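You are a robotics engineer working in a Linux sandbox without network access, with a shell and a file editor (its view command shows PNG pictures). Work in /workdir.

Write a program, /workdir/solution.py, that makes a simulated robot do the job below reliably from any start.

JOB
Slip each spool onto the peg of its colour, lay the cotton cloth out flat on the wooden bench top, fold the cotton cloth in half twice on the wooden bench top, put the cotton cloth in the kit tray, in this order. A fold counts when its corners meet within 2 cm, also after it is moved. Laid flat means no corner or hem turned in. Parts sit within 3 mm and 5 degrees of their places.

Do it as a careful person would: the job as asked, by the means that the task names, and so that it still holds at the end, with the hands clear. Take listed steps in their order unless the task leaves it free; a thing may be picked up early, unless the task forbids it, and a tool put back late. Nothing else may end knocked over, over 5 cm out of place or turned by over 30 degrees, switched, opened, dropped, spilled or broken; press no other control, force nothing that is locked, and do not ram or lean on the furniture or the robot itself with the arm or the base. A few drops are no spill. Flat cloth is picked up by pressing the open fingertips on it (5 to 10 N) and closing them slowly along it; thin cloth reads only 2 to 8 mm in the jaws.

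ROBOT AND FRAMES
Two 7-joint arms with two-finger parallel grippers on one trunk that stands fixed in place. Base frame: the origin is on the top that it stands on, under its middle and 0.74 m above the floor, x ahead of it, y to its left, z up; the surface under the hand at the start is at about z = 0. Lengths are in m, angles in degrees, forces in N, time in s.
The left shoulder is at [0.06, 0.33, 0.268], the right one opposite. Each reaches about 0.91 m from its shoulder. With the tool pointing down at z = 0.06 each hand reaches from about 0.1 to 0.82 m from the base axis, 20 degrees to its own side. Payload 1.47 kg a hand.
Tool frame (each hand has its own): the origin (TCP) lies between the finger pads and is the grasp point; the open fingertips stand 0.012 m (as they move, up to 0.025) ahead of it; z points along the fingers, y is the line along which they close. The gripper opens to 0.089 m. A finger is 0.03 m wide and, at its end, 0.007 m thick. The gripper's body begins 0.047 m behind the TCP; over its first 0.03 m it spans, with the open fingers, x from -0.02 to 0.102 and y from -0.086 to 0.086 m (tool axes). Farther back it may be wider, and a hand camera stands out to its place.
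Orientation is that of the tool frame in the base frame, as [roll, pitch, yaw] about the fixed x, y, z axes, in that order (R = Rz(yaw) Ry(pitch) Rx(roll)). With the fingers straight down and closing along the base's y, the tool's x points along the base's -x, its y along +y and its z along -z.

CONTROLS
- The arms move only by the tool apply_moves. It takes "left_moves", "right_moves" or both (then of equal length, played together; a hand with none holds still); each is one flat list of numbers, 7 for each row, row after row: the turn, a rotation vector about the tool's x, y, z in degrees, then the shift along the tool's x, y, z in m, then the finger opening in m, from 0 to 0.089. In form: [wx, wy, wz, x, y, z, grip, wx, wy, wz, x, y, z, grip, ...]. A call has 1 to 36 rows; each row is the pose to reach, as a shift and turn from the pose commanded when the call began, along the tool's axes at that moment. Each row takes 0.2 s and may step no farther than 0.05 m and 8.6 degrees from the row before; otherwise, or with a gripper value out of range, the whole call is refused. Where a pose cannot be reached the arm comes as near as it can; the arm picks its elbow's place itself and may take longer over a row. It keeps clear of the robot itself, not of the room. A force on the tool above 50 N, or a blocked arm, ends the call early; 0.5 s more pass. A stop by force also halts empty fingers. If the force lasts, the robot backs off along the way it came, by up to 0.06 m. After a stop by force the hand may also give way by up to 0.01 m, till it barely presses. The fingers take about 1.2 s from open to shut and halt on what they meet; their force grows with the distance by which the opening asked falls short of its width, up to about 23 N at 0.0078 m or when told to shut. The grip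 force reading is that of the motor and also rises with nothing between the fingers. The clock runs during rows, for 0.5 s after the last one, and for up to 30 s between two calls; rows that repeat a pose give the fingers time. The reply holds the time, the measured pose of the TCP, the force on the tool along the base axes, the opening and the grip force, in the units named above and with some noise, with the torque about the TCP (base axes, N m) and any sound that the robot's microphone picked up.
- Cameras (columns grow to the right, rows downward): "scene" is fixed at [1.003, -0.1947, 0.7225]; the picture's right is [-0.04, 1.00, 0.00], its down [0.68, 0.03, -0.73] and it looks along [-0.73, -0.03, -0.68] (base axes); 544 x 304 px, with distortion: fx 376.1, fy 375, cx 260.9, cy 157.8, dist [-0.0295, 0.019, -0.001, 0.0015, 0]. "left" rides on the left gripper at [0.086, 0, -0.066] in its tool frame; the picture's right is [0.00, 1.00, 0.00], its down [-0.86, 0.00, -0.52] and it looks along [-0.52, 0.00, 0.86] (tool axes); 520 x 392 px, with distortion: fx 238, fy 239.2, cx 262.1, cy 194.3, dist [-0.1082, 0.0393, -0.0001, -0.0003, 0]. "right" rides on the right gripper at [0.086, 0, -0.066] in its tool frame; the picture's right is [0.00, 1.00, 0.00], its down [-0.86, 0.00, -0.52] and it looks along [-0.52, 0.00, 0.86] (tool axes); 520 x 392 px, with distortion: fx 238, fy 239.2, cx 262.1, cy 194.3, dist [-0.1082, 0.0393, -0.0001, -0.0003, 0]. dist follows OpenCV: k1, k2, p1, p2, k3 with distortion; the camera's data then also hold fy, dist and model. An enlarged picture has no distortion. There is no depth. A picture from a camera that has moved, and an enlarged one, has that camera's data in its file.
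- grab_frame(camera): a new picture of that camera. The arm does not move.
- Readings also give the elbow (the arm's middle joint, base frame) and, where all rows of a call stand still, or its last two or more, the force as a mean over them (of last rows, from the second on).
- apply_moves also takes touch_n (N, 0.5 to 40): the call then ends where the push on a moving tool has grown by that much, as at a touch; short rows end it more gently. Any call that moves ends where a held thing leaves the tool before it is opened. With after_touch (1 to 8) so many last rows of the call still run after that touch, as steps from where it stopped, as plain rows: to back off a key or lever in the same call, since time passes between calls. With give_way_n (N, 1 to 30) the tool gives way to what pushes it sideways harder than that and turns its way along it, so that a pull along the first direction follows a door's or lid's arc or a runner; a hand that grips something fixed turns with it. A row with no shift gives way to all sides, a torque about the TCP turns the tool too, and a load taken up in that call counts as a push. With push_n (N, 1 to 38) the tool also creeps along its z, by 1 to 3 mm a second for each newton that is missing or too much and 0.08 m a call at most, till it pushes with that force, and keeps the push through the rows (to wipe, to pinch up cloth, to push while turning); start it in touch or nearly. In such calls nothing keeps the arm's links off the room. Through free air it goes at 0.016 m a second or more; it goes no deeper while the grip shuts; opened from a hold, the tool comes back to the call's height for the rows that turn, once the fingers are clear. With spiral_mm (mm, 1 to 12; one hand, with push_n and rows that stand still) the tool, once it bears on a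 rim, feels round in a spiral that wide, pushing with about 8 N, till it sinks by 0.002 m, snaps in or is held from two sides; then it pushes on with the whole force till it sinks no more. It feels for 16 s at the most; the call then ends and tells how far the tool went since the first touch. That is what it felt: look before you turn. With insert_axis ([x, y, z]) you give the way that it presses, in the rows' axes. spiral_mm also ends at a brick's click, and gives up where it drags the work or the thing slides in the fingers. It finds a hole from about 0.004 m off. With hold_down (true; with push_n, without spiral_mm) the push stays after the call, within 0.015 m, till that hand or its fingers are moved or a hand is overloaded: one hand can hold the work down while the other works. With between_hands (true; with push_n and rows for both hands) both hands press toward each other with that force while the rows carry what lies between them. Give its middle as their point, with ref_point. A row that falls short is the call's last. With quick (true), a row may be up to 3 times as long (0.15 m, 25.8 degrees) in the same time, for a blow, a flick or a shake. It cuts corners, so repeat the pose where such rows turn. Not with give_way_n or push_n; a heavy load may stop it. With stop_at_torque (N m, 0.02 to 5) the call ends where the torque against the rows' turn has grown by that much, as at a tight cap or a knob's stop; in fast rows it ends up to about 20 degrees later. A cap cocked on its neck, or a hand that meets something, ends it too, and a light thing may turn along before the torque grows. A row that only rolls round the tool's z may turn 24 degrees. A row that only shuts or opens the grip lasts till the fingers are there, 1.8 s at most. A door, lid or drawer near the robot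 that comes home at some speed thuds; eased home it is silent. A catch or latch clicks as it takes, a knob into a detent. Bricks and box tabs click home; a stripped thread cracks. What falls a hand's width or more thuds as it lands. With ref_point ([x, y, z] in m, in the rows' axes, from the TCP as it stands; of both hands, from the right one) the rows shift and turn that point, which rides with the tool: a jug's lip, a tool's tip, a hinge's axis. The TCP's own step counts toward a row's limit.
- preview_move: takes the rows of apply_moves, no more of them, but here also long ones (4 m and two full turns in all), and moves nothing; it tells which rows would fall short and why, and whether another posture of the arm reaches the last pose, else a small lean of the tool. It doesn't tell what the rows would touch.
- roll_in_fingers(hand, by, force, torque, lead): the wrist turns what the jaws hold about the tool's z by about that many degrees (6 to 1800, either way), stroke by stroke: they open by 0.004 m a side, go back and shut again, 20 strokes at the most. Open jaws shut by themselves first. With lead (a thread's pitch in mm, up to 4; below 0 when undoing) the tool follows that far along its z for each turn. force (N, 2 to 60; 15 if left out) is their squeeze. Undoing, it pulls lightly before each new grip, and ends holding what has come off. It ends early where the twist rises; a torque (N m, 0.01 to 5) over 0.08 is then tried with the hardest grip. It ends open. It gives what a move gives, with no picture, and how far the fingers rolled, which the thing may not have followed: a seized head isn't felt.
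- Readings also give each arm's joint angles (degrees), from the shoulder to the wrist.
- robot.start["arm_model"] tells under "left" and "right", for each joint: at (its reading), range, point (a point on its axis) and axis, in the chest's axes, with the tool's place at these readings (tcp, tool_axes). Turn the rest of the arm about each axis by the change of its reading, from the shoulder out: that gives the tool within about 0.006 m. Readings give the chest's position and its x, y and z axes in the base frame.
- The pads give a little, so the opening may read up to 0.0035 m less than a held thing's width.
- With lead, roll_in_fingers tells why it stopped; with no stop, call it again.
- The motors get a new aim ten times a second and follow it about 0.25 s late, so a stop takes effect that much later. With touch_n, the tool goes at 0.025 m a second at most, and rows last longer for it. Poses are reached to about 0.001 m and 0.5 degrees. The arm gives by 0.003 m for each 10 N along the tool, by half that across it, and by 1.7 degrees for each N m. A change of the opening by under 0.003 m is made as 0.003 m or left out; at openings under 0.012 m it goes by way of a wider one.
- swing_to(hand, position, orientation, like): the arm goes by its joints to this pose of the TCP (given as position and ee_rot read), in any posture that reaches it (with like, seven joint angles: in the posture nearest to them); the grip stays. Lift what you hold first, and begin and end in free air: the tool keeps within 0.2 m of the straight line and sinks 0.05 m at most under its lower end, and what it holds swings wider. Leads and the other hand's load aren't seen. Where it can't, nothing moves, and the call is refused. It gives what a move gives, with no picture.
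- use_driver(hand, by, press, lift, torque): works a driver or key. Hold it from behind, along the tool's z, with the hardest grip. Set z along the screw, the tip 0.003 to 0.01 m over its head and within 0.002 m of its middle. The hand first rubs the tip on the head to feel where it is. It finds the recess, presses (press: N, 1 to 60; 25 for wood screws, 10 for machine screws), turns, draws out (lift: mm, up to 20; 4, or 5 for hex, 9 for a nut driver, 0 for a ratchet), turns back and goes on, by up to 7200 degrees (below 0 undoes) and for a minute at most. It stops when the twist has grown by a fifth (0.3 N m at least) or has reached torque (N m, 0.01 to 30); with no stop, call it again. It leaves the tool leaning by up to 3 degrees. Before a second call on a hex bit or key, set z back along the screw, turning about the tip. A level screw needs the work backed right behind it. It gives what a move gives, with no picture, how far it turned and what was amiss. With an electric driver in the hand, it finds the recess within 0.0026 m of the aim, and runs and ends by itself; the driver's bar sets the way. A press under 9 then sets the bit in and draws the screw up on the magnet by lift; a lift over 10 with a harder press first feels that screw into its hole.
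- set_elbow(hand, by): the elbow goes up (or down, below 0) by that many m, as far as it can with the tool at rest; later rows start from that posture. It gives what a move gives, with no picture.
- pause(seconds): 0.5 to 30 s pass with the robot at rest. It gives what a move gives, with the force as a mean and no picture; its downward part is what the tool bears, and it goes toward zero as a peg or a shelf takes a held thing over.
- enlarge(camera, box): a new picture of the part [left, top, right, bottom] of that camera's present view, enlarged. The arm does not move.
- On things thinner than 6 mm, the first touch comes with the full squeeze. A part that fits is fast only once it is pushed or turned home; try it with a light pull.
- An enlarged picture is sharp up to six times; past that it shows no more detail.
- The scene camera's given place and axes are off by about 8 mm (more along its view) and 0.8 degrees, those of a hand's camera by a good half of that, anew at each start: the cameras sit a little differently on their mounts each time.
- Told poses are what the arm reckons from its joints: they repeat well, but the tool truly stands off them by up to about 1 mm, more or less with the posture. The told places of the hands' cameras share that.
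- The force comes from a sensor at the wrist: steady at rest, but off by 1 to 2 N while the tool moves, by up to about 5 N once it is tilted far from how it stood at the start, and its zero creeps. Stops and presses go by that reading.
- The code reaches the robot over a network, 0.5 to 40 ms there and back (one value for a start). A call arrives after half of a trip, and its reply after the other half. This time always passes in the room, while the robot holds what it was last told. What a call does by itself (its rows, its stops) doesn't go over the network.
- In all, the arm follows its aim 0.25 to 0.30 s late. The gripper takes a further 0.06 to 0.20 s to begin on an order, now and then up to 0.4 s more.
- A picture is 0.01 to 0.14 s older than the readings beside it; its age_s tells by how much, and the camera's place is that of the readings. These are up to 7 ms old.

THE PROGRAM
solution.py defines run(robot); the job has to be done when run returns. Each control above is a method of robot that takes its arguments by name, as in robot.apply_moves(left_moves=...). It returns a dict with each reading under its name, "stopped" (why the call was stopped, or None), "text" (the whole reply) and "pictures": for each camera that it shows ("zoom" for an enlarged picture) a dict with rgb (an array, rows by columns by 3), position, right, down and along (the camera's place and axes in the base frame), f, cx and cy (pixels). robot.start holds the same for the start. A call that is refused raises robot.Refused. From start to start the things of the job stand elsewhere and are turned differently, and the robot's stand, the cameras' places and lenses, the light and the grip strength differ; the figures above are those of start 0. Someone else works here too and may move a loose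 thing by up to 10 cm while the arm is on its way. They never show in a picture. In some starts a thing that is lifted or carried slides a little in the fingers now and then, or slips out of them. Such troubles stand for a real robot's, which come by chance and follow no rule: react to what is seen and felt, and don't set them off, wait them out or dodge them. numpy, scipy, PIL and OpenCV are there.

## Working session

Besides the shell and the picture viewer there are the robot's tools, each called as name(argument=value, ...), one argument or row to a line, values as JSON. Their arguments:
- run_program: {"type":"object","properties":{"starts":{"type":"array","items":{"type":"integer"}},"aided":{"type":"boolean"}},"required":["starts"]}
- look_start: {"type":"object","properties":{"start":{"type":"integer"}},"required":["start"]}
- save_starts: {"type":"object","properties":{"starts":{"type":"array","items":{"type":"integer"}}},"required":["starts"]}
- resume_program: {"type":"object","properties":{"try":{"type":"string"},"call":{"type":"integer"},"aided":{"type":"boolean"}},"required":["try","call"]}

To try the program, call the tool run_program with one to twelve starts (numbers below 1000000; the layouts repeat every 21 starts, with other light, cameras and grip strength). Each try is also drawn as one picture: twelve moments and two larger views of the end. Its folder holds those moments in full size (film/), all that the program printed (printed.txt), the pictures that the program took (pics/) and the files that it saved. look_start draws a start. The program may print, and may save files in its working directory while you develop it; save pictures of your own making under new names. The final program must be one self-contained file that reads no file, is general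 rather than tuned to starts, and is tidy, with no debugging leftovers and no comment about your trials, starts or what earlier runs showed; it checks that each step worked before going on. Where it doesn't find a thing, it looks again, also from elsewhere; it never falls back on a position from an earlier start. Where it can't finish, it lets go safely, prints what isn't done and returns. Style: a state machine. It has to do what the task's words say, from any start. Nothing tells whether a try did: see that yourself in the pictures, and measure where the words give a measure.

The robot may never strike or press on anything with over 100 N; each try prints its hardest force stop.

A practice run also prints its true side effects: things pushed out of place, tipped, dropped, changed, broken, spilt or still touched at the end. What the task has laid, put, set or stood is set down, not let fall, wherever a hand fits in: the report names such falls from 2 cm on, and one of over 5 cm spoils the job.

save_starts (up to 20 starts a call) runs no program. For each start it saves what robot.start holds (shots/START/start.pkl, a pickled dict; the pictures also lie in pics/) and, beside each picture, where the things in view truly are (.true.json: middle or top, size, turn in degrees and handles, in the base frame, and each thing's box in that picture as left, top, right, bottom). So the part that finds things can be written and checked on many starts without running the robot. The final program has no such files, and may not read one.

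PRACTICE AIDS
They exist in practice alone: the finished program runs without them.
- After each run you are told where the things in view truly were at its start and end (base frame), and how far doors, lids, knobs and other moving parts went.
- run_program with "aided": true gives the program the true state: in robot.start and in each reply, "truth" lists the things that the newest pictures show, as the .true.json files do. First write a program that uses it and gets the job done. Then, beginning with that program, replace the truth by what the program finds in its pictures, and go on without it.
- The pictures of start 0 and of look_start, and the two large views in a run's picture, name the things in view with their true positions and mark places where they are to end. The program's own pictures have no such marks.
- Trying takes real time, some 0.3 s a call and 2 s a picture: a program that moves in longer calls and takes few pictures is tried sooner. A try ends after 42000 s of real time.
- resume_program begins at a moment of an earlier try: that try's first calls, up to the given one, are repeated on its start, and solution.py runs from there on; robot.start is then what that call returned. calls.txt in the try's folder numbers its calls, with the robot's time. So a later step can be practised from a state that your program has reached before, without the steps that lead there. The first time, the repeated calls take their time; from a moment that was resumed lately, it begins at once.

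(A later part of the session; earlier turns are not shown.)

```bash
cd /workdir && ls && wc -l src/* dev/*.py
```

```text
dev
pics
runs
shots
solution.py
src
start0
   323 src/a_arms.py
     3 dev/dry.py
    24 dev/e1.py
   191 dev/e10.py
    27 dev/e2.py
    40 dev/e3.py
    25 dev/e4.py
    70 dev/e5.py
   115 dev/e6.py
   122 dev/e7.py
   156 dev/e8.py
   185 dev/e9.py
    36 dev/fake.py
    14 dev/geo.py
    55 dev/hooks.py
    31 dev/kin.py
    13 dev/lay.py
   105 dev/lib0.py
    17 dev/mont.py
    16 dev/sheet.py
    13 dev/spr.py
    19 dev/tags.py
    15 dev/x.py
  1615 total
```

```bash
cd /workdir && cat src/a_arms.py
```

```text
"""Spools onto their pegs; cloth laid flat, folded twice and put in the kit tray."""
import cv2
import numpy as np
from scipy import ndimage, optimize
from scipy.spatial.transform import Rotation

HANDS = ('left', 'right')
SIDE = {'left': 1, 'right': -1}
OTHER = {'left': 'right', 'right': 'left'}
OPEN = 0.089
DOWN = np.diag([-1.0, 1.0, -1.0])


# ---------------------------------------------------------------- small geometry

def unit(v):
    v = np.asarray(v, float)
    return v / max(np.linalg.norm(v), 1e-12)


def perp(v):
    return np.array([-v[1], v[0]])


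def bearing(v):
    return float(np.degrees(np.arctan2(v[1], v[0])))


def towards(angle):
    return np.array([np.cos(np.radians(angle)), np.sin(np.radians(angle))])


def wrap(angle):
    return (angle + 180.0) % 360.0 - 180.0


def dist(a, b):
    return float(np.linalg.norm(np.asarray(a) - np.asarray(b)))


def turn_between(a, b):
    return float(np.degrees(np.arccos(np.clip((np.trace(a.T @ b) - 1) / 2, -1, 1))))


def tool_axes(yaw, lean_x=0.0, lean_y=0.0):
    """Fingers down, the hand camera looking towards `yaw`; then the fingers lean towards x and y."""
    lean, turn = Rotation.from_rotvec([[lean_y, -lean_x, 0], [0, 0, yaw]], degrees=True).as_matrix()
    return lean @ turn @ DOWN


def fingertips(pose):
    """From the TCP to the middle between the fingertips, at the height of their lowest edge."""
    rot = tool_axes(*pose[3:6])
    ahead = 0.0245 - 0.0125 * np.clip((pose[6] - 0.035) / 0.054, 0, 1) ** 1.6
    return ahead * rot[:, 2] - [0, 0, 0.012 * abs(rot[2, 0]) + (pose[6] / 2 + 0.006) * abs(rot[2, 1])]


class Trouble(Exception):
    """A step did not go as planned; the state machine looks again and decides anew."""


# ---------------------------------------------------------------- the arms

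class Arm:
    """Kinematics of one arm, and its shape as a set of balls."""
    RADII = np.array([.065, .065, .07, .055, .055, .055, .065, .06, .05, .05, .05, .055, .05,
                      .048, .028, .04, .04, .036, .036, .034, .025, .022, .028, .028, .018, .018])
    HAND = slice(13, None)

    def __init__(self, hand, model, chest):
        self.hand = hand
        self.at = np.array(model['at'])
        self.low, self.high = np.array(model['range']).T
        self.axis = np.array([unit(a) for a in model['axis']])
        self.point = np.array(model['point']) + chest
        self.tcp = np.array(model['tcp']) + chest
        self.tool = Rotation.from_matrix(np.array(model['tool_axes']).T).as_matrix()
        self.base = self.point[0, :2]

    def forward(self, q):
        turns = Rotation.from_rotvec(self.axis * (q - self.at)[:, None], degrees=True).as_matrix()
        rot, shift, points, axes = np.eye(3), np.zeros(3), [], []
        for turn, axis, point in zip(turns, self.axis, self.point):
            points.append(rot @ point + shift)
            axes.append(rot @ axis)
            shift = shift + rot @ (point - turn @ point)
            rot = rot @ turn
        return np.array(points), np.array(axes), rot @ self.tcp + shift, rot @ self.tool

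    def inverse(self, q, position, rot, steps=12):
        """The joints that reach the pose with the least motion from q, or None."""
        q = np.array(q, float)
        for _ in range(steps):
            points, axes, here, now = self.forward(q)
            error = np.r_[position - here, 0.3 * Rotation.from_matrix(rot @ now.T).as_rotvec()]
            if np.linalg.norm(error) < 5e-4:
                return q if np.all((q > self.low + 1) & (q < self.high - 1)) else None
            jac = np.vstack([np.cross(axes, position - points).T, 0.3 * axes.T])
            step = np.degrees(jac.T @ np.linalg.solve(jac @ jac.T + 1e-5 * np.eye(6), error))
            q += step * min(1.0, 20 / np.abs(step).max())
        return None

    def balls(self, q, grip):
        points, axes, tcp, rot = self.forward(q)
        shoulder, upper, elbow, wrist = points[0], points[2], points[3], points[4]
        bend = wrist + axes[4] * ((elbow - wrist) @ axes[4])
        top = tcp + rot[:, 2] * ((wrist - tcp) @ rot[:, 2])
        links = [shoulder * [1, 1, 0.2], shoulder * [1, 1, 0.6], shoulder,
                 0.67 * shoulder + 0.33 * upper, 0.33 * shoulder + 0.67 * upper, upper, elbow, bend,
                 0.75 * bend + 0.25 * wrist, 0.5 * (bend + wrist), 0.25 * bend + 0.75 * wrist, wrist, top]
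        half = grip / 2
        hand = np.array([[0, 0, -.19], [0, .04 * SIDE[self.hand], -.165], [0, .018, -.135], [0, -.018, -.135],
                         [0, .022, -.085], [0, -.022, -.085], [-.028, 0, -.11], [.093, 0, -.073], [.06, 0, -.1],
                         [0, half + .018, -.04], [0, -half - .018, -.04], [0, half, .005], [0, -half, .005]])
        return np.vstack([links, tcp + hand @ rot.T])

    def azimuth(self, position):
        return bearing(position[:2] - self.base)

    def ease(self, pose, recline):
        """Leans the tool so that the arm is not stretched out, nor its upper part reclined by more than this."""
        pose = pose.copy()
        for _ in range(30):
            along = tool_axes(*pose[3:6])[:, 2]
            top = pose[:3] - 0.247 * along - self.point[0]
            out = unit(top[:2])
            wrist = np.array([np.linalg.norm(top[:2]), top[2]]) - 0.076 * unit([-along[2], along[:2] @ out])
            span = np.linalg.norm(wrist)
            opening = np.arccos(np.clip((span ** 2 - 0.0347) / (0.5954 * span), -1, 1))
            back = np.degrees(np.arctan2(wrist[1], wrist[0]) + opening) - 79.8
            if span > 0.632:
                pose[4:6] += 2 * out
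            elif back > recline or span < 0.146:
                pose[4:6] -= 2 * out
            else:
                break
        return pose


class Rig:
    """Moves the two arms through waypoints, after playing each path through on the arm model.

    A pose is [x, y, z, yaw, lean_x, lean_y, opening]. A waypoint is a dict of what changes:
    p (place), tip (place of the fingertips), z, by (shift), yaw, lean, grip; rows and step slow it down; ease lets the tool lean.
    """
    REAR_LIMIT = -0.175
    ELBOW_SWAY = 0.14
    POLE = np.array([[0.0, 0.0, z, r] for z, r in [(.04, .06), (.1, .06)] + [(z, .03) for z in np.arange(.15, .9, .04)]])

    def __init__(self, robot):
        self.robot = robot
        self.now = robot.start
        chest = np.array(self.now['chest position'])
        self.arm = {h: Arm(h, self.now['arm_model'][h], chest) for h in HANDS}
        self.grip = {h: min(self.width(h), OPEN) for h in HANDS}

    def call(self, control, **arguments):
        try:
            reply = getattr(self.robot, control)(**arguments)
        except self.robot.Refused as refusal:
            raise Trouble(f'{control} was refused: {refusal}')
        if 'left_position' in reply:
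            self.now = reply
        return reply

    def position(self, hand):
        return np.array(self.now[hand + '_position'], float)

    def axes(self, hand):
        return Rotation.from_euler('xyz', self.now[hand + '_ee_rot'], degrees=True).as_matrix()

    def joints(self, hand):
        return np.array(self.now[hand + '_joint angles'], float)

    def force(self, hand):
        return np.array(self.now[hand + '_force'], float)

    def width(self, hand):
        return self.now[hand + '_width']

    def squeeze(self, hand):
        return self.now[hand + '_gripper_force']

    def pose(self, hand):
        rot = self.axes(hand)
        lean = unit(rot[:2, 2]) * np.degrees(np.arccos(np.clip(-rot[2, 2], -1, 1)))
        upright = DOWN @ tool_axes(0, *lean).T @ rot @ DOWN
        return np.array([*self.position(hand), bearing(upright[:, 0]), *lean, self.grip[hand]])

    def state(self):
        return {h: (self.pose(h), self.joints(h)) for h in HANDS}

    def _next_pose(self, hand, pose, q, way, recline):
        arm, goal = self.arm[hand], pose.copy()
        goal[:3] = np.add(way.get('p', way.get('tip', goal[:3])), way.get('by', 0.0))
        goal[2] = way.get('z', goal[2])
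        goal[4:6] = way.get('lean', goal[4:6])
        goal[6] = way.get('grip', goal[6])
        if 'yaw' in way:
            middle = pose[3] + wrap(arm.azimuth(goal) - arm.azimuth(pose)) - SIDE[hand] * q[6]
            goal[3] = middle + wrap(way['yaw'] - middle)
        for _ in range(2 if 'tip' in way else 1):
            if 'tip' in way:
                goal[:3] = np.array(way['tip']) - fingertips(goal)
            if way.get('ease'):
                goal = arm.ease(goal, recline)
        if 'tip' in way:
            goal[:3] = np.array(way['tip']) - fingertips(goal)
        return goal

    def gap(self, balls):
        """How far the arms are from each other, from the pole, from the wall behind them and from swaying out."""
        radii = Arm.RADII
        gaps = [(np.linalg.norm(balls['left'][:, None] - balls['right'], axis=2) - radii[:, None] - radii).min()]
        for own in balls.values():
            gaps.append((own[:, 0] - radii).min() - self.REAR_LIMIT)
            gaps.append(self.ELBOW_SWAY - abs((own[5, :2] - own[2, :2]) @ perp(unit(own[11, :2] - own[2, :2]))))
            gaps.append((np.linalg.norm(own[:, None] - self.POLE[:, :3], axis=2) - radii[:, None] - self.POLE[:, 3]).min())
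            gaps.append((np.linalg.norm(own[Arm.HAND, None] - own[:3], axis=2) - radii[Arm.HAND, None] - radii[:3]).min() + 0.015)
        return min(gaps)

    def plan(self, ways, state=None):
        """Rows for the hands and the state after them, or None if the path cannot be followed safely."""
        ways = {h: [w] if isinstance(w, dict) else w for h, w in ways.items()}
        eased = any(way.get('ease') for own in ways.values() for way in own)
        for recline in (29, 21, 12) if eased else (29,):
            planned = self._play(ways, dict(state or self.state()), recline)
            if planned:
                return planned
        return None

    def _play(self, ways, state, recline, step=0.047, turn=7.7):
        balls = {h: self.arm[h].balls(state[h][1], state[h][0][6]) for h in HANDS}
        least = min(0.0, self.gap(balls) - 0.004)
        rows = {h: [] for h in ways}
        for index in range(max(map(len, ways.values()))):
            legs, count = {}, 1
            for hand, own in ways.items():
                way = own[index] if index < len(own) else {}
                pose, q = state[hand]
                change = self._next_pose(hand, pose, q, way, recline) - pose
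                swept = 10 * turn_between(*(tool_axes(*(pose + t * change)[3:6]) for t in (0.45, 0.55)))
                count = max(count, way.get('rows', 1), int(np.ceil(swept / turn)),
                            int(np.ceil(np.linalg.norm(change[:3]) / way.get('step', step))))
                legs[hand] = pose, change
            for k in range(1, count + 1):
                for hand, (pose, change) in legs.items():
                    row = pose + change * k / count
                    rows[hand].append(row)
                    if k % 2 == 0 or k == count:
                        q = self.arm[hand].inverse(state[hand][1], row[:3], tool_axes(*row[3:6]))
                        if q is None:
                            return None
                        state[hand] = row, q
                        balls[hand] = self.arm[hand].balls(q, row[6])
                if (k % 2 == 0 or k == count) and self.gap(balls) < least:
                    return None
        return rows, state

    def can(self, *stages, state=None):
        """The state after these stages of waypoints, or None."""
        for ways in stages:
            planned = self.plan(ways, state)
            if planned is None:
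                return None
            state = planned[1]
        return state

    def move(self, ways, **options):
        """Follows the waypoints. Returns why the motion was stopped, or None."""
        planned = self.plan(ways)
        if planned is None:
            raise Trouble('no safe path')
        rows = planned[0]
        for first in range(0, len(next(iter(rows.values()))), 36):
            moves = {}
            for hand, own in rows.items():
                rot, here, flat = self.axes(hand), self.position(hand), []
                for row in own[first:first + 36]:
                    flat += [*Rotation.from_matrix(rot.T @ tool_axes(*row[3:6])).as_rotvec(degrees=True),
                             *(rot.T @ (row[:3] - here)), np.clip(row[6], 0, OPEN)]
                moves[hand + '_moves'] = [round(float(x), 5) for x in flat]
            stopped = self.call('apply_moves', **moves, **options)['stopped']
            for hand in rows:
                asked = moves[hand + '_moves'][-1]
                self.grip[hand] = min(self.width(hand), OPEN) if stopped and asked > 0.01 else asked
            if stopped:
                return stopped
            if 'push_n' not in options:
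                for hand, own in rows.items():
                    if dist(self.position(hand), own[first:first + 36][-1][:3]) > 0.015:
                        return 'the arm fell short'
        return None

    def go(self, ways, **options):
        stopped = self.move(ways, **options)
        if stopped:
            raise Trouble(stopped)

    def posture(self, hand, pose, flip=0):
        """Joints for the pose with the elbow up; flip (+1 or -1) turns the wrist over, for places near the shoulder."""
        arm = self.arm[hand]
        azimuth = arm.azimuth(pose)
        roll = SIDE[hand] * wrap(pose[3] - azimuth - 180 * (flip == 0))
        if flip:
            seed = [-SIDE[hand] * azimuth + 35 * flip, -15, -30 * flip, 140, 150 * flip, -55, wrap(roll + 45 * flip)]
        else:
            seed = [-SIDE[hand] * azimuth, -15, 0, 125, 0, 65, roll]
        return arm.inverse(seed, pose[:3], tool_axes(*pose[3:6]), steps=40)

    def swing(self, hand, pose, q):
        orientation = Rotation.from_matrix(tool_axes(*pose[3:6])).as_euler('xyz', degrees=True)
        reply = self.call('swing_to', hand=hand, position=pose[:3].tolist(), orientation=orientation.tolist(), like=q.tolist())
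        if reply['stopped']:
            raise Trouble(reply['stopped'])

    def level(self, hand):
        """Brings an elbow that has drifted sideways back up; the hand has to be in free air."""
        if abs(self.joints(hand)[2]) > 25:
            pose = self.pose(hand)
            q = self.posture(hand, pose)
            if q is not None and abs(q[2]) < 15:
                self.swing(hand, pose, q)
```

```bash
cd /workdir && cat dev/hooks.py dev/e10.py; cat dev/dry.py dev/spr.py
```

```text
# ---- development hooks (not part of the final program)
import os, pickle, time
START = int(os.getcwd().split('start')[-1].split('_')[0])
_LOG = open('log.txt', 'w')
def log(*a): print(*a, file=_LOG, flush=True)
print_ = print
class Dev: t = 0; texts = 0; n = 0; truth = None; t0 = time.time(); tag = ''
def tcloth():
    for t in Dev.truth or []:
        if 'cloth' in t['name']: return t
def tcorners(): return np.array(tcloth()['own_corners'])
def show(tag=''):
    c = tcloth()
    log('TRUE', tag, 'call', Dev.n, c and ' '.join(','.join(str(int(round(x*1000))) for x in p) for p in c['own_corners']), c and c['lies_open'], c and c['top_z'])
_call = Rig.call
def _logged(self, control, **kw):
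    if Dev.n == 0: Dev.truth = self.robot.start.get('truth')
    r = _call(self, control, **kw)
    Dev.n += 1
    if r.get('truth'): Dev.truth = r['truth']
    if r.get('pictures'):
        for name, pic in r['pictures'].items():
            pickle.dump(dict(pic=pic, cam=kw.get('camera'), truth=Dev.truth, r={k: v for k, v in self.now.items() if k not in ('pictures', 'truth', 'text', 'arm_model')}), open(f"k{Dev.n:03d}_{Dev.tag}_{name[0]}{kw.get('camera')}.pkl", 'wb'))
    elif 'left_position' in r:
        opt = ' '.join(f'{k}={v}' for k, v in kw.items() if k not in ('left_moves', 'right_moves', 'like', 'position', 'orientation', 'hand'))
        if control=='apply_moves' and r['time_s']-Dev.t>3+0.2*len(kw.get('left_moves') or kw.get('right_moves'))/7 and Dev.texts<0 and 'touch_n' not in kw: Dev.texts+=1; log('TEXT',r.get('text','')[:1500])
        Dev.t=r['time_s']
        for h in HANDS:
            if h + '_moves' in kw or kw.get('hand') == h:
                log(f"  [{Dev.n}] t={r['time_s']} {h[0]} p={self.position(h).round(4).tolist()} o={[round(x) for x in self.pose(h)[3:6]]} F={r[h+'_force']} w={self.width(h)} gf={self.squeeze(h)} j={[round(x) for x in self.joints(h)]} {opt} {'STOP '+r['stopped'][11:90] if r['stopped'] else ''}")
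    return r
Rig.call = _logged
def expect(g, corners):
    if type(g.robot).__name__ == 'Fake':
        tcloth()['own_corners'] = tcloth()['corners'] = corners; tcloth()['lies_open'] = 0.9
def frame(g,cam,tag): Dev.tag=tag; return g.call('grab_frame',camera=cam)['pictures'][cam]
def zoom(g,cam,box,tag): Dev.tag=tag; return g.call('enlarge',camera=cam,box=box)['pictures']['zoom']
_inv, _gap, _move = Arm.inverse, Rig.gap, Rig.move
def _inv2(self, q, position, rot, steps=12):
    r = _inv(self, q, position, rot, steps)
    if r is None: Dev.why = ('IK', self.hand, np.round(position, 3).tolist(), np.round(rot[:, 2], 2).tolist(), np.round(q).tolist())
    return r
def _gap2(self, balls):
    v = _gap(self, balls)
    if v < 0:
        R = Arm.RADII; D = np.linalg.norm(balls['left'][:, None] - balls['right'], axis=2) - R[:, None] - R
        Dev.why = ('gap', round(v, 3), 'arms', round(D.min(), 3), [int(i) for i in np.unravel_index(D.argmin(), D.shape)], 'wall', [round((b[:, 0] - R).min() - Rig.REAR_LIMIT, 3) for b in balls.values()], [b[-1].round(2).tolist() for b in balls.values()])
    return v
def _move2(self, ways, **o):
    try: return _move(self, ways, **o)
    except Trouble as e:
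        if 'safe' in str(e): log('WHY', Dev.why)
        raise
Arm.inverse, Rig.gap, Rig.move = _inv2, _gap2, _move2
def pick_yaw(g,h,q,closing,q2=None,turn=0):
    def cost(y):
        a=wrap(y-g.arm[h].azimuth(q)-180)
        return abs(a) if q2 is None else max(abs(a),abs(a+turn-wrap(g.arm[h].azimuth(q2)-g.arm[h].azimuth(q))))
    return min((closing+90,closing-90),key=cost)
def pinch(g, spots, op, force=7, least=0.0014, lean=(0,0), z=0.031, lift=True):
    g.go({h:[dict(p=[*q,0.10],yaw=y,grip=op,lean=(0,0),ease=True),dict(z=z+0.014,lean=lean),dict(z=z)] for h,(q,y) in spots.items()})
    g.move({h:[dict(rows=4+int(force/6)),dict(grip=0.0)] for h in spots},push_n=force)
    if max(g.width(h) for h in spots)>0.02: log('RECLOSE'); g.move({h:[dict(rows=2,grip=g.width(h)),dict(grip=0.0)] for h in spots},push_n=force)
    w0=[g.width(h) for h in spots]; f0=[g.squeeze(h) for h in spots]
    g.move({h:dict(by=[0,0,0.012+force*0.0003],grip=0.0,rows=2) for h in spots})
    log('PINCH',''.join(h[0] for h in spots),round(op,3),force,'w0',w0,f0,'w',[g.width(h) for h in spots],[g.squeeze(h) for h in spots])
    return [h for h in spots if g.width(h)<least]
def unpinch(g,hs,op):
    g.move({h:[dict(z=0.029)] for h in hs})
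    g.move({h:[dict(rows=3),dict(grip=op+0.004,rows=3)] for h in hs},push_n=3)
    g.move({h:[dict(z=0.08,ease=True)] for h in hs})
def stretch(g):
    g.move({'left':dict(by=[0,0.09,0],ease=True)},touch_n=1.2)
    w=g.position('left')[1]-g.position('right')[1]; log('span',w); show('taut')
    return w-0.003
def lay(g, yc, x0, x1, yaws, span, mode, top=0.355):
    s=np.sign(x1-x0); xm=0.40+0.12*(s<0)
    g.go({h:[dict(z=0.10,ease=True),dict(p=[xm,yc+SIDE[h]*span/2,top+0.02],yaw=yaws[h],lean=(0,0),ease=True)] for h in HANDS})
    w=stretch(g)
    P=lambda h,x,z:[x,yc+SIDE[h]*w/2,z]
    ln=(22*s,0) if mode in (2,3) else (0,0); zf=0.028 if mode in (2,3) else 0.029; dx=-s*0.009*(mode in (2,3))
    end=lambda h:([dict(p=P(h,x1+dx+s*0.012,0.085),lean=ln,step=0.035,ease=True),dict(p=P(h,x1+dx+s*0.012,0.065),lean=ln,step=0.02,ease=True),dict(p=P(h,x1+dx-s*0.022,zf),lean=ln,step=0.016,ease=True)] if mode in (1,3) else
                  [dict(p=P(h,x1+dx-s*0.005,0.075),lean=ln,step=0.035,ease=True),dict(p=P(h,x1+dx-s*0.005,zf),lean=ln,step=0.02,ease=True)])
    g.go({h:[dict(p=P(h,x0,top+0.01),lean=(0,0),step=0.025,ease=True),dict(rows=6),dict(p=P(h,x0+s*0.02,top-0.02),lean=(0,0),step=0.02,ease=True),dict(p=P(h,x0+s*0.07,top-0.05),lean=(0,0),step=0.025,ease=True)]+end(h) for h in HANDS})
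    show('down')
    g.move({h:[dict(grip=0.02 if mode in (2,3) else 0.04,by=[s*0.008,0,0.002],rows=2),dict(by=[0,0,0.04]),dict(z=0.10,lean=(0,0),ease=True),dict(p=P(h,0.42,0.2),lean=(0,0),ease=True)] for h in HANDS})
def view(g,tag,yc):
    g.go({'left':dict(p=[0.40,yc+0.36,0.28],lean=(0,0),yaw=180,ease=True),'right':dict(p=[0.385,yc,0.40],yaw=180,lean=(16,0),ease=True,grip=0.06)})
    zoom(g,'right',[110,10,410,236],tag); show(tag)
    g.go({'right':dict(p=[0.43,yc-0.17,0.25],lean=(0,0),ease=True),'left':dict(p=[0.43,yc+0.2,0.25],ease=True)})
    for h in HANDS: g.level(h)
def ends(s):
    c=tcorners(); order=np.argsort(-s*c[:,0]); lead=order[:2][np.argsort(-c[order[:2],1])]; rest=order[2:][np.argsort(-c[order[2:],1])]
    return c[lead][:,:2],c[rest][:,:2]
def smooth(g,s,force):
    lead,rest=ends(s); e=unit(rest[0]-rest[1]); n=perp(e); n*=s*np.sign(n[0])
    start={h:lead[i]-n*0.013-e*SIDE[h]*0.016 for i,h in enumerate(HANDS)}
    goal={h:rest[i]+n*(0.35-0.013+0.012)-e*SIDE[h]*(0.016-0.008) for i,h in enumerate(HANDS)}
    log('smooth',{h:(goal[h]-start[h]).round(3).tolist() for h in HANDS})
    lean={h:g.arm[h].ease(np.array([*goal[h],0.03,180,0,0,0]),21)[4:6] for h in HANDS}
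    g.go({h:[dict(tip=[*start[h],0.05],yaw=180,grip=0.006,lean=lean[h],ease=True),dict(tip=[*start[h],0.007],lean=lean[h],step=0.03)] for h in HANDS})
    g.move({h:[dict(rows=4),dict(by=[*(goal[h]-start[h]),0],step=0.008,rows=3)] for h in HANDS},push_n=force)
    g.move({h:[dict(by=[0,0,0.02]),dict(z=0.10,ease=True),dict(p=[0.42,g.position(h)[1],0.2],lean=(0,0),ease=True)] for h in HANDS})
def spot(op,c,hem,side,extra=0):
    return c[:2]+hem*(0.014+extra)+side*(op/2+0.005+extra),bearing(side)

def spread(tag):
    c=tcorners(); d=max(dist(a,b) for a in c for b in c); log('SPREAD',tag,round(d*1000)); show(tag); return d
def pinch1(g,h,q,closing,op,force,tilt=(0,0),shift=None,ztip=0.014):
    y=pick_yaw(g,h,q,closing)
    g.go({h:[dict(p=[*q,0.10],yaw=y,grip=op,lean=(0,0),ease=True),dict(tip=[*q,ztip+0.015],lean=tilt),dict(tip=[*q,ztip],lean=tilt)]})
    if shift is None: g.move({h:[dict(rows=5+int(force/6)),dict(grip=0.0)]},push_n=force)
    else:
        n=int(op/0.012)
        g.move({h:[dict(rows=5+int(force/6)),dict(grip=0.0,by=[*shift,0],rows=n),dict(rows=2)]},push_n=force)
    for _ in range(2):
        if g.width(h)>0.018: log('RECLOSE',g.width(h)); g.move({h:[dict(rows=2,grip=g.width(h)),dict(grip=0.0)]},push_n=force)
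    w0,f0=g.width(h),g.squeeze(h)
    g.move({h:dict(by=[0,0,0.012+force*0.0003],grip=0.0,rows=2)})
    log('PINCH1',op,force,'w0',w0,f0,'w',g.width(h),g.squeeze(h))
    return y
def draglay(g,h,end,t,L,long,lean,zf=0.031):
    P=lambda s,hh:[*(end-t*s),zf+hh]
    if long: path=[(L+0.17,L+0.025),(L-0.03,L-0.035),(L*0.45,L*0.55),(0.025,0.03),(0,0)]
    else: path=[(L+0.045,L+0.025),(L-0.03,L-0.01),(L*0.5,L*0.72),(0.03,L*0.3),(0,0)]
    lns=[0,0,0.4*lean,lean,lean]
    g.go({h:[dict(z=zf+L+0.03,step=0.03,lean=(0,0),ease=True),dict(p=P(*path[0]),step=0.03,lean=(0,0),ease=True),dict(rows=4)]}); show('hanging')
    g.go({h:[dict(p=P(*p),lean=t*l,step=0.022,ease=True) for p,l in list(zip(path,lns))[1:]]})
def duo(mid,phi,span,z,lean=(0,0),splay=4,flip={'left':0,'right':0},key='p',**kw):
    d=towards(phi)
    return {h:dict({key:[*(mid+SIDE[h]*d*span/2),z]},yaw=phi+180*(h=='left')+flip[h],lean=np.array(lean)-SIDE[h]*splay*d,**kw) for h in HANDS}
def chain(*steps): return {h:[s[h] for s in steps] for h in HANDS}
def pinch2(g,mid,phi,span,op,force,tilt=(0,0),shift=None,ztip=0.014,splay=4,**k):
    g.go({h:dict(w,p=[mid[0],mid[1]+SIDE[h]*0.17,0.2]) for h,w in duo(mid,phi,span,0.2,grip=op,ease=True,**k).items()})
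    for h in HANDS: g.level(h)
    g.go(chain(duo(mid,phi,span+0.03,0.12,grip=op,splay=splay+3,**k),duo(mid,phi,span,ztip+0.015,tilt,key='tip',splay=splay,**k),duo(mid,phi,span,ztip,tilt,key='tip',splay=splay,**k)))
    if shift is None: g.move({h:[dict(rows=5+int(force/6)),dict(grip=0.0)] for h in HANDS},push_n=force)
    else: g.move({h:[dict(rows=5+int(force/6)),dict(grip=0.0,by=[*shift,0],rows=int(op/0.012)),dict(rows=2)] for h in HANDS},push_n=force)
    for _ in range(2):
        if max(g.width(h) for h in HANDS)>0.018: log('RECLOSE'); g.move({h:[dict(rows=2,grip=g.width(h)*(g.width(h)>0.018)),dict(grip=0.0)] for h in HANDS},push_n=force)
    g.move({h:dict(by=[0,0,0.012+force*0.0003],grip=0.0,rows=2) for h in HANDS})
    for h in HANDS: log('PINCH1',op,force,'w',g.width(h),g.squeeze(h))
def lay2(g,m0,ph0,end,ph,t,span,L,lean,zf=0.028,slope=0.17,**kw):
    run_in=0.026/slope+0.15 if slope else L+0.05; start=end-t*run_in; top=L+0.014+0.01*(slope==0); n=1+int(abs(ph-ph0)/15)
    g.go(chain(duo(m0,ph0,span,top+0.015,step=0.025,ease=True,**kw),*[duo(m0+(start-m0)*k/n,ph0+(ph-ph0)*k/n,span,top+0.015,step=0.025,ease=True,**kw) for k in range(1,n+1)],duo(start,ph,span,top,ease=True,rows=5,**kw))); show('hanging')
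    path=[(0.15,L-0.012,0),(0.085,L-0.055,0.3),(0.015,zf+0.02,1),(0,zf,1)] if slope else [(L-0.04,L-0.012,0),(L*0.4,L*0.7,0.4),(0.015,zf+0.02,1),(0,zf,1)]
    g.go(chain(*[duo(end-t*s,ph,span,hh,t*lean*k,step=0.022,ease=k<0.3,**kw) for s,hh,k in path]))
def view2(g,tag,c):
    for h in ('left','right'):
        away=dict(by=[0,SIDE[h]*0.10,0.06],lean=(0,0),ease=True)
        if g.can({h:away}): g.go({h:away})
    for h in HANDS: g.level(h)
    g.go({'left':dict(p=[0.40,c[1]+0.40,0.28],lean=(0,0),yaw=180,ease=True),'right':dict(p=[0.385,c[1],0.36],yaw=180,lean=(16,0),ease=True,grip=0.06)})
    zoom(g,'right',[110,10,410,236],tag); show(tag)
    g.go({'right':dict(p=[0.43,c[1]-0.17,0.25],lean=(0,0),ease=True)})
    for h in HANDS: g.level(h)
def run(robot):
    g = Rig(robot)
    for h in HANDS:
        P=np.array([0.40,0.3*SIDE[h],0.30,180,0,0,OPEN]); g.swing(h,P,g.posture(h,P))
    V=(START//21)%12; mode=2; sf=4; op=0.05; f2=10; op2=(0.05,0.062,0.075)[(V//2)%3]; ins=0.014; slope=(0.17,0.12)[V//6]; f2=9; seq=V%2; log('VAR',op2,seq,slope); yc=-0.07
    try:
        yaws={}
        for h,k,hem,side in (('right',2,62,148),('left',3,12,-78)):
            if h=='left': g.go({h:dict(p=[0.35,0.0,0.22],lean=(0,0),yaw=120)})
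            turn=wrap(180-side)
            for att in range(3):
                q,cl=spot(op+0.005*att,tcorners()[k],towards(hem),towards(side),0.004*att)
                y=pick_yaw(g,h,q,cl,np.array([0.4,yc+SIDE[h]*0.15]),turn)+180*(h=='right'); yaws[h]=y+turn
                if not pinch(g,{h:(q,y)},op+0.005*att): break
                unpinch(g,[h],op)
            else: raise Trouble('no grip')
            if h=='right': g.go({h:dict(by=[0.01,-0.005,0.01])})
        lay(g,yc,0.225,0.555,yaws,0.27,mode); s=1
        expect(g,[[0.25,0.1,0],[0.25,-0.245,0],[0.58,-0.245,0],[0.58,0.1,0]])
        for h in HANDS: g.level(h)
        smooth(g,1,sf); show('laid1s')
        for s2 in (-1,1):
            if tcloth()['lies_open']>0.94: break
            s=s2
            for att in range(2):
                lead,rest=ends(s); e=unit(lead[0]-lead[1]); n=perp(e); n*=-s*np.sign(n[0]); spots={}; yaws={}
                for i,h in enumerate(HANDS):
                    q,cl=spot(op+0.005*att,lead[i],-e*SIDE[h],n,0.004*att); y=bearing(e); spots[h]=(q,y); yaws[h]=90
                if not pinch(g,spots,op+0.005*att): break
                unpinch(g,HANDS,op)
            else: raise Trouble('no grip')
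            if s<0: lay(g,yc,0.615,0.28,yaws,0.29,mode)
            else: lay(g,yc,0.225,0.555,yaws,0.29,mode)
            for h in HANDS: g.level(h)
            smooth(g,s,sf); show('laid2s')
        show('flat'); op=0.045
        for h in HANDS: g.level(h)
        for att in range(2):
            lead,rest=ends(s); e=unit(rest[0]-rest[1]); n=perp(e); n*=s*np.sign(n[0]); spots={}; yaws={}
            for i,h in enumerate(HANDS):
                q=rest[i]+n*0.175-e*SIDE[h]*0.015; spots[h]=(q,bearing(e)+180); yaws[h]=90
            if not pinch(g,spots,op+0.005*att): break
            unpinch(g,HANDS,op)
        else: raise Trouble('no grip')
        w=dist(spots['left'][0],spots['right'][0])-0.003; m0=(spots['left'][0]+spots['right'][0])/2; ph0=bearing(spots['left'][0]-spots['right'][0])
        t=towards(0); centre=np.array([0.465,-0.07])
        lay2(g,m0,ph0,centre+t*0.0875,90,t,w,0.18,-20,flip={'left':0,'right':180},splay=0,slope=slope)
        g.move({h:[dict(grip=0.02),dict(by=[*(t*0.035),0.008],rows=3),dict(z=0.12,lean=(0,0),ease=True)] for h in HANDS})
        d=towards(90); expect(g,[[*(centre-t*0.0875+d*0.175*k),0] for k in (1,-1,-1,1)])
        view2(g,'fold1',centre); c=tcorners(); log('SPREAD fold1',round(1000*max(sorted(dist(a,b) for i,a in enumerate(c) for b in c[:i])[:2])))
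        c=tcorners()[:,:2]; order=np.argsort(-c@d); e=unit(c[order[:2]].mean(0)-c[order[2:]].mean(0)); n=-perp(e); m0=c.mean(0)+n*0.0865
        ph=bearing(n); w=0.173-2*ins; fl={'left':0,'right':180}
        if seq:
            D=lambda z,splay=0,**k: duo(m0,ph,w,z,flip=fl,splay=splay,**k)
            g.go({'left':dict(p=[0.5,m0[1]+0.3,0.2],yaw=180,lean=(0,0),grip=op2)})
            for h in ('right','left'):
                g.go({h:[D(0.12,grip=op2)[h],D(0.024,key='tip')[h],D(0.009,key='tip')[h]]})
                g.move({h:[dict(rows=5+int(f2/6)),dict(grip=0.0)]},push_n=f2)
                if g.width(h)>0.018: log('RECLOSE'); g.move({h:[dict(rows=2,grip=g.width(h)),dict(grip=0.0)]},push_n=f2)
                g.move({h:[dict(by=[0,0,0.008+f2*0.0003],grip=0.0,rows=2)]+([D(0.012,splay=21,key='tip')[h]] if h=='right' else [])})
                log('PINCH1',op2,f2,'w',g.width(h),g.squeeze(h))
            g.go(D(0.05,splay=14))
        else: pinch2(g,m0,ph,w-0.008,op2,f2,ztip=0.009,splay=11,flip=fl)
        frame(g,'left','pinch2'); frame(g,'right','pinch2')
        t=towards(0); centre=np.array([0.45,-0.07]); L=0.18-(op2-0.045)/2
        for k in range(2):
            lay2(g,m0,ph,centre+t*0.0875,90,t,w-0.002,L,-20,zf=0.031,splay=14,slope=slope,flip=fl); spread('down')
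            m0=centre+t*0.0875; ph=90
        g.move({h:[dict(grip=0.025),dict(by=[*(t*0.04),0.01],rows=3),dict(z=0.12,lean=-SIDE[h]*towards(90)*14)] for h in HANDS})
        expect(g,[[*(centre+towards(0)*0.0875*a+t*0.0875*b),0] for a,b in ((1,1),(1,-1),(-1,-1),(-1,1))])
        view2(g,'fold2',centre); spread('fold2')
        for trial in range(3):
            kind=('HHG','HGH')[V%2][trial]; big=(V+trial)%3; sh=(V//6+trial)%2
            c=np.array(tcloth()['corners'])[:,:2]; mid=c.mean(0); dirs=[unit(c[(i+1)%4]-c[i]) for i in range(4)]
            a=np.radians([bearing(d) for d in dirs]); th=np.degrees(np.angle(np.exp(4j*a).sum()))/4
            e=towards(th+90); m=perp(e)
            far=np.sort(c@m)[2:].mean()-mid@m; near=np.sort(c@m)[:2].mean()-mid@m; op3=(0.045,0.06,0.075)[big]; f3=10
            wide=np.sort(c@e)[2:].mean()-np.sort(c@e)[:2].mean()
            log('CARRY',kind+str(sh),op3,'m',round(bearing(m)),'len',round(far-near,3),round(wide,3))
            t=m if kind=='H' else -m; edge=far if kind=='H' else -near; w=min(max(wide,0.165),0.175)-0.034
            m0=mid+t*(edge+0.01-op3/2); pinch2(g,m0,bearing(e),w,op3,f3,tilt=-t*4,shift=-t*op3/2 if sh else None)
            g.move({h:dict(by=[0,0,0.02],step=0.015) for h in HANDS}); frame(g,'right','pinch%d%s'%(3+trial,kind)); show('lifted')
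            m0=(g.position('left')+g.position('right'))[:2]/2; t=towards(0)*np.sign(t[0]); L=0.19-op3/2
            centre=np.array([0.42,-0.10]); lay2(g,m0,bearing(e),centre+t*(L-0.0975),90,t,w,L,10,zf=0.034,slope=0); spread('down')
            g.move({h:[dict(grip=0.04,by=[*(t*0.02),0.002],rows=3),dict(by=[0,0,0.04]),dict(z=0.12,lean=-SIDE[h]*towards(90)*5)] for h in HANDS})
            view2(g,'fold%d%s'%(3+trial,kind),centre); spread('carried')
    except Trouble as e:
        import traceback; log('TROUBLE',e,traceback.format_exc().split('\n')[1])
    log('real',time.time()-Dev.t0)
import sys,time; sys.path.insert(0,'/workdir/dev')
from fake import *
n=int(sys.argv[1]); ns=load(n); f=Fake(n%21 if n>39 else n,ns); t=time.time(); ns['run'](f); print('cpu',time.time()-t); print(open('log.txt').read()[-int(sys.argv[2]) if len(sys.argv)>2 else -3000:])
import sys,glob,re
run=sys.argv[1]
for d in sorted(glob.glob(f'runs/{run}_start*'),key=lambda d:int(d.split('start')[-1])):
    out=[d.split('start')[-1]]
    for l in open(d+'/log.txt'):
        w=l.split()
        if l.startswith('VAR'): out.append(' '.join(w[1:]))
        if l.startswith('TRUE flat'): out.append('flat'+w[-2])
        if l.startswith('PINCH1'): out.append('w=%s/%s'%(w[-2],w[-1]))
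        if l.startswith('SPREAD'): out.append(w[1][:5]+':'+w[2])
        if l.startswith('CARRY'): out.append('\n    '+' '.join(w[1:3]))
        if l.startswith(('TROUBLE','RECLOSE')): out.append(l.strip()[:90])
    print(*out)
```

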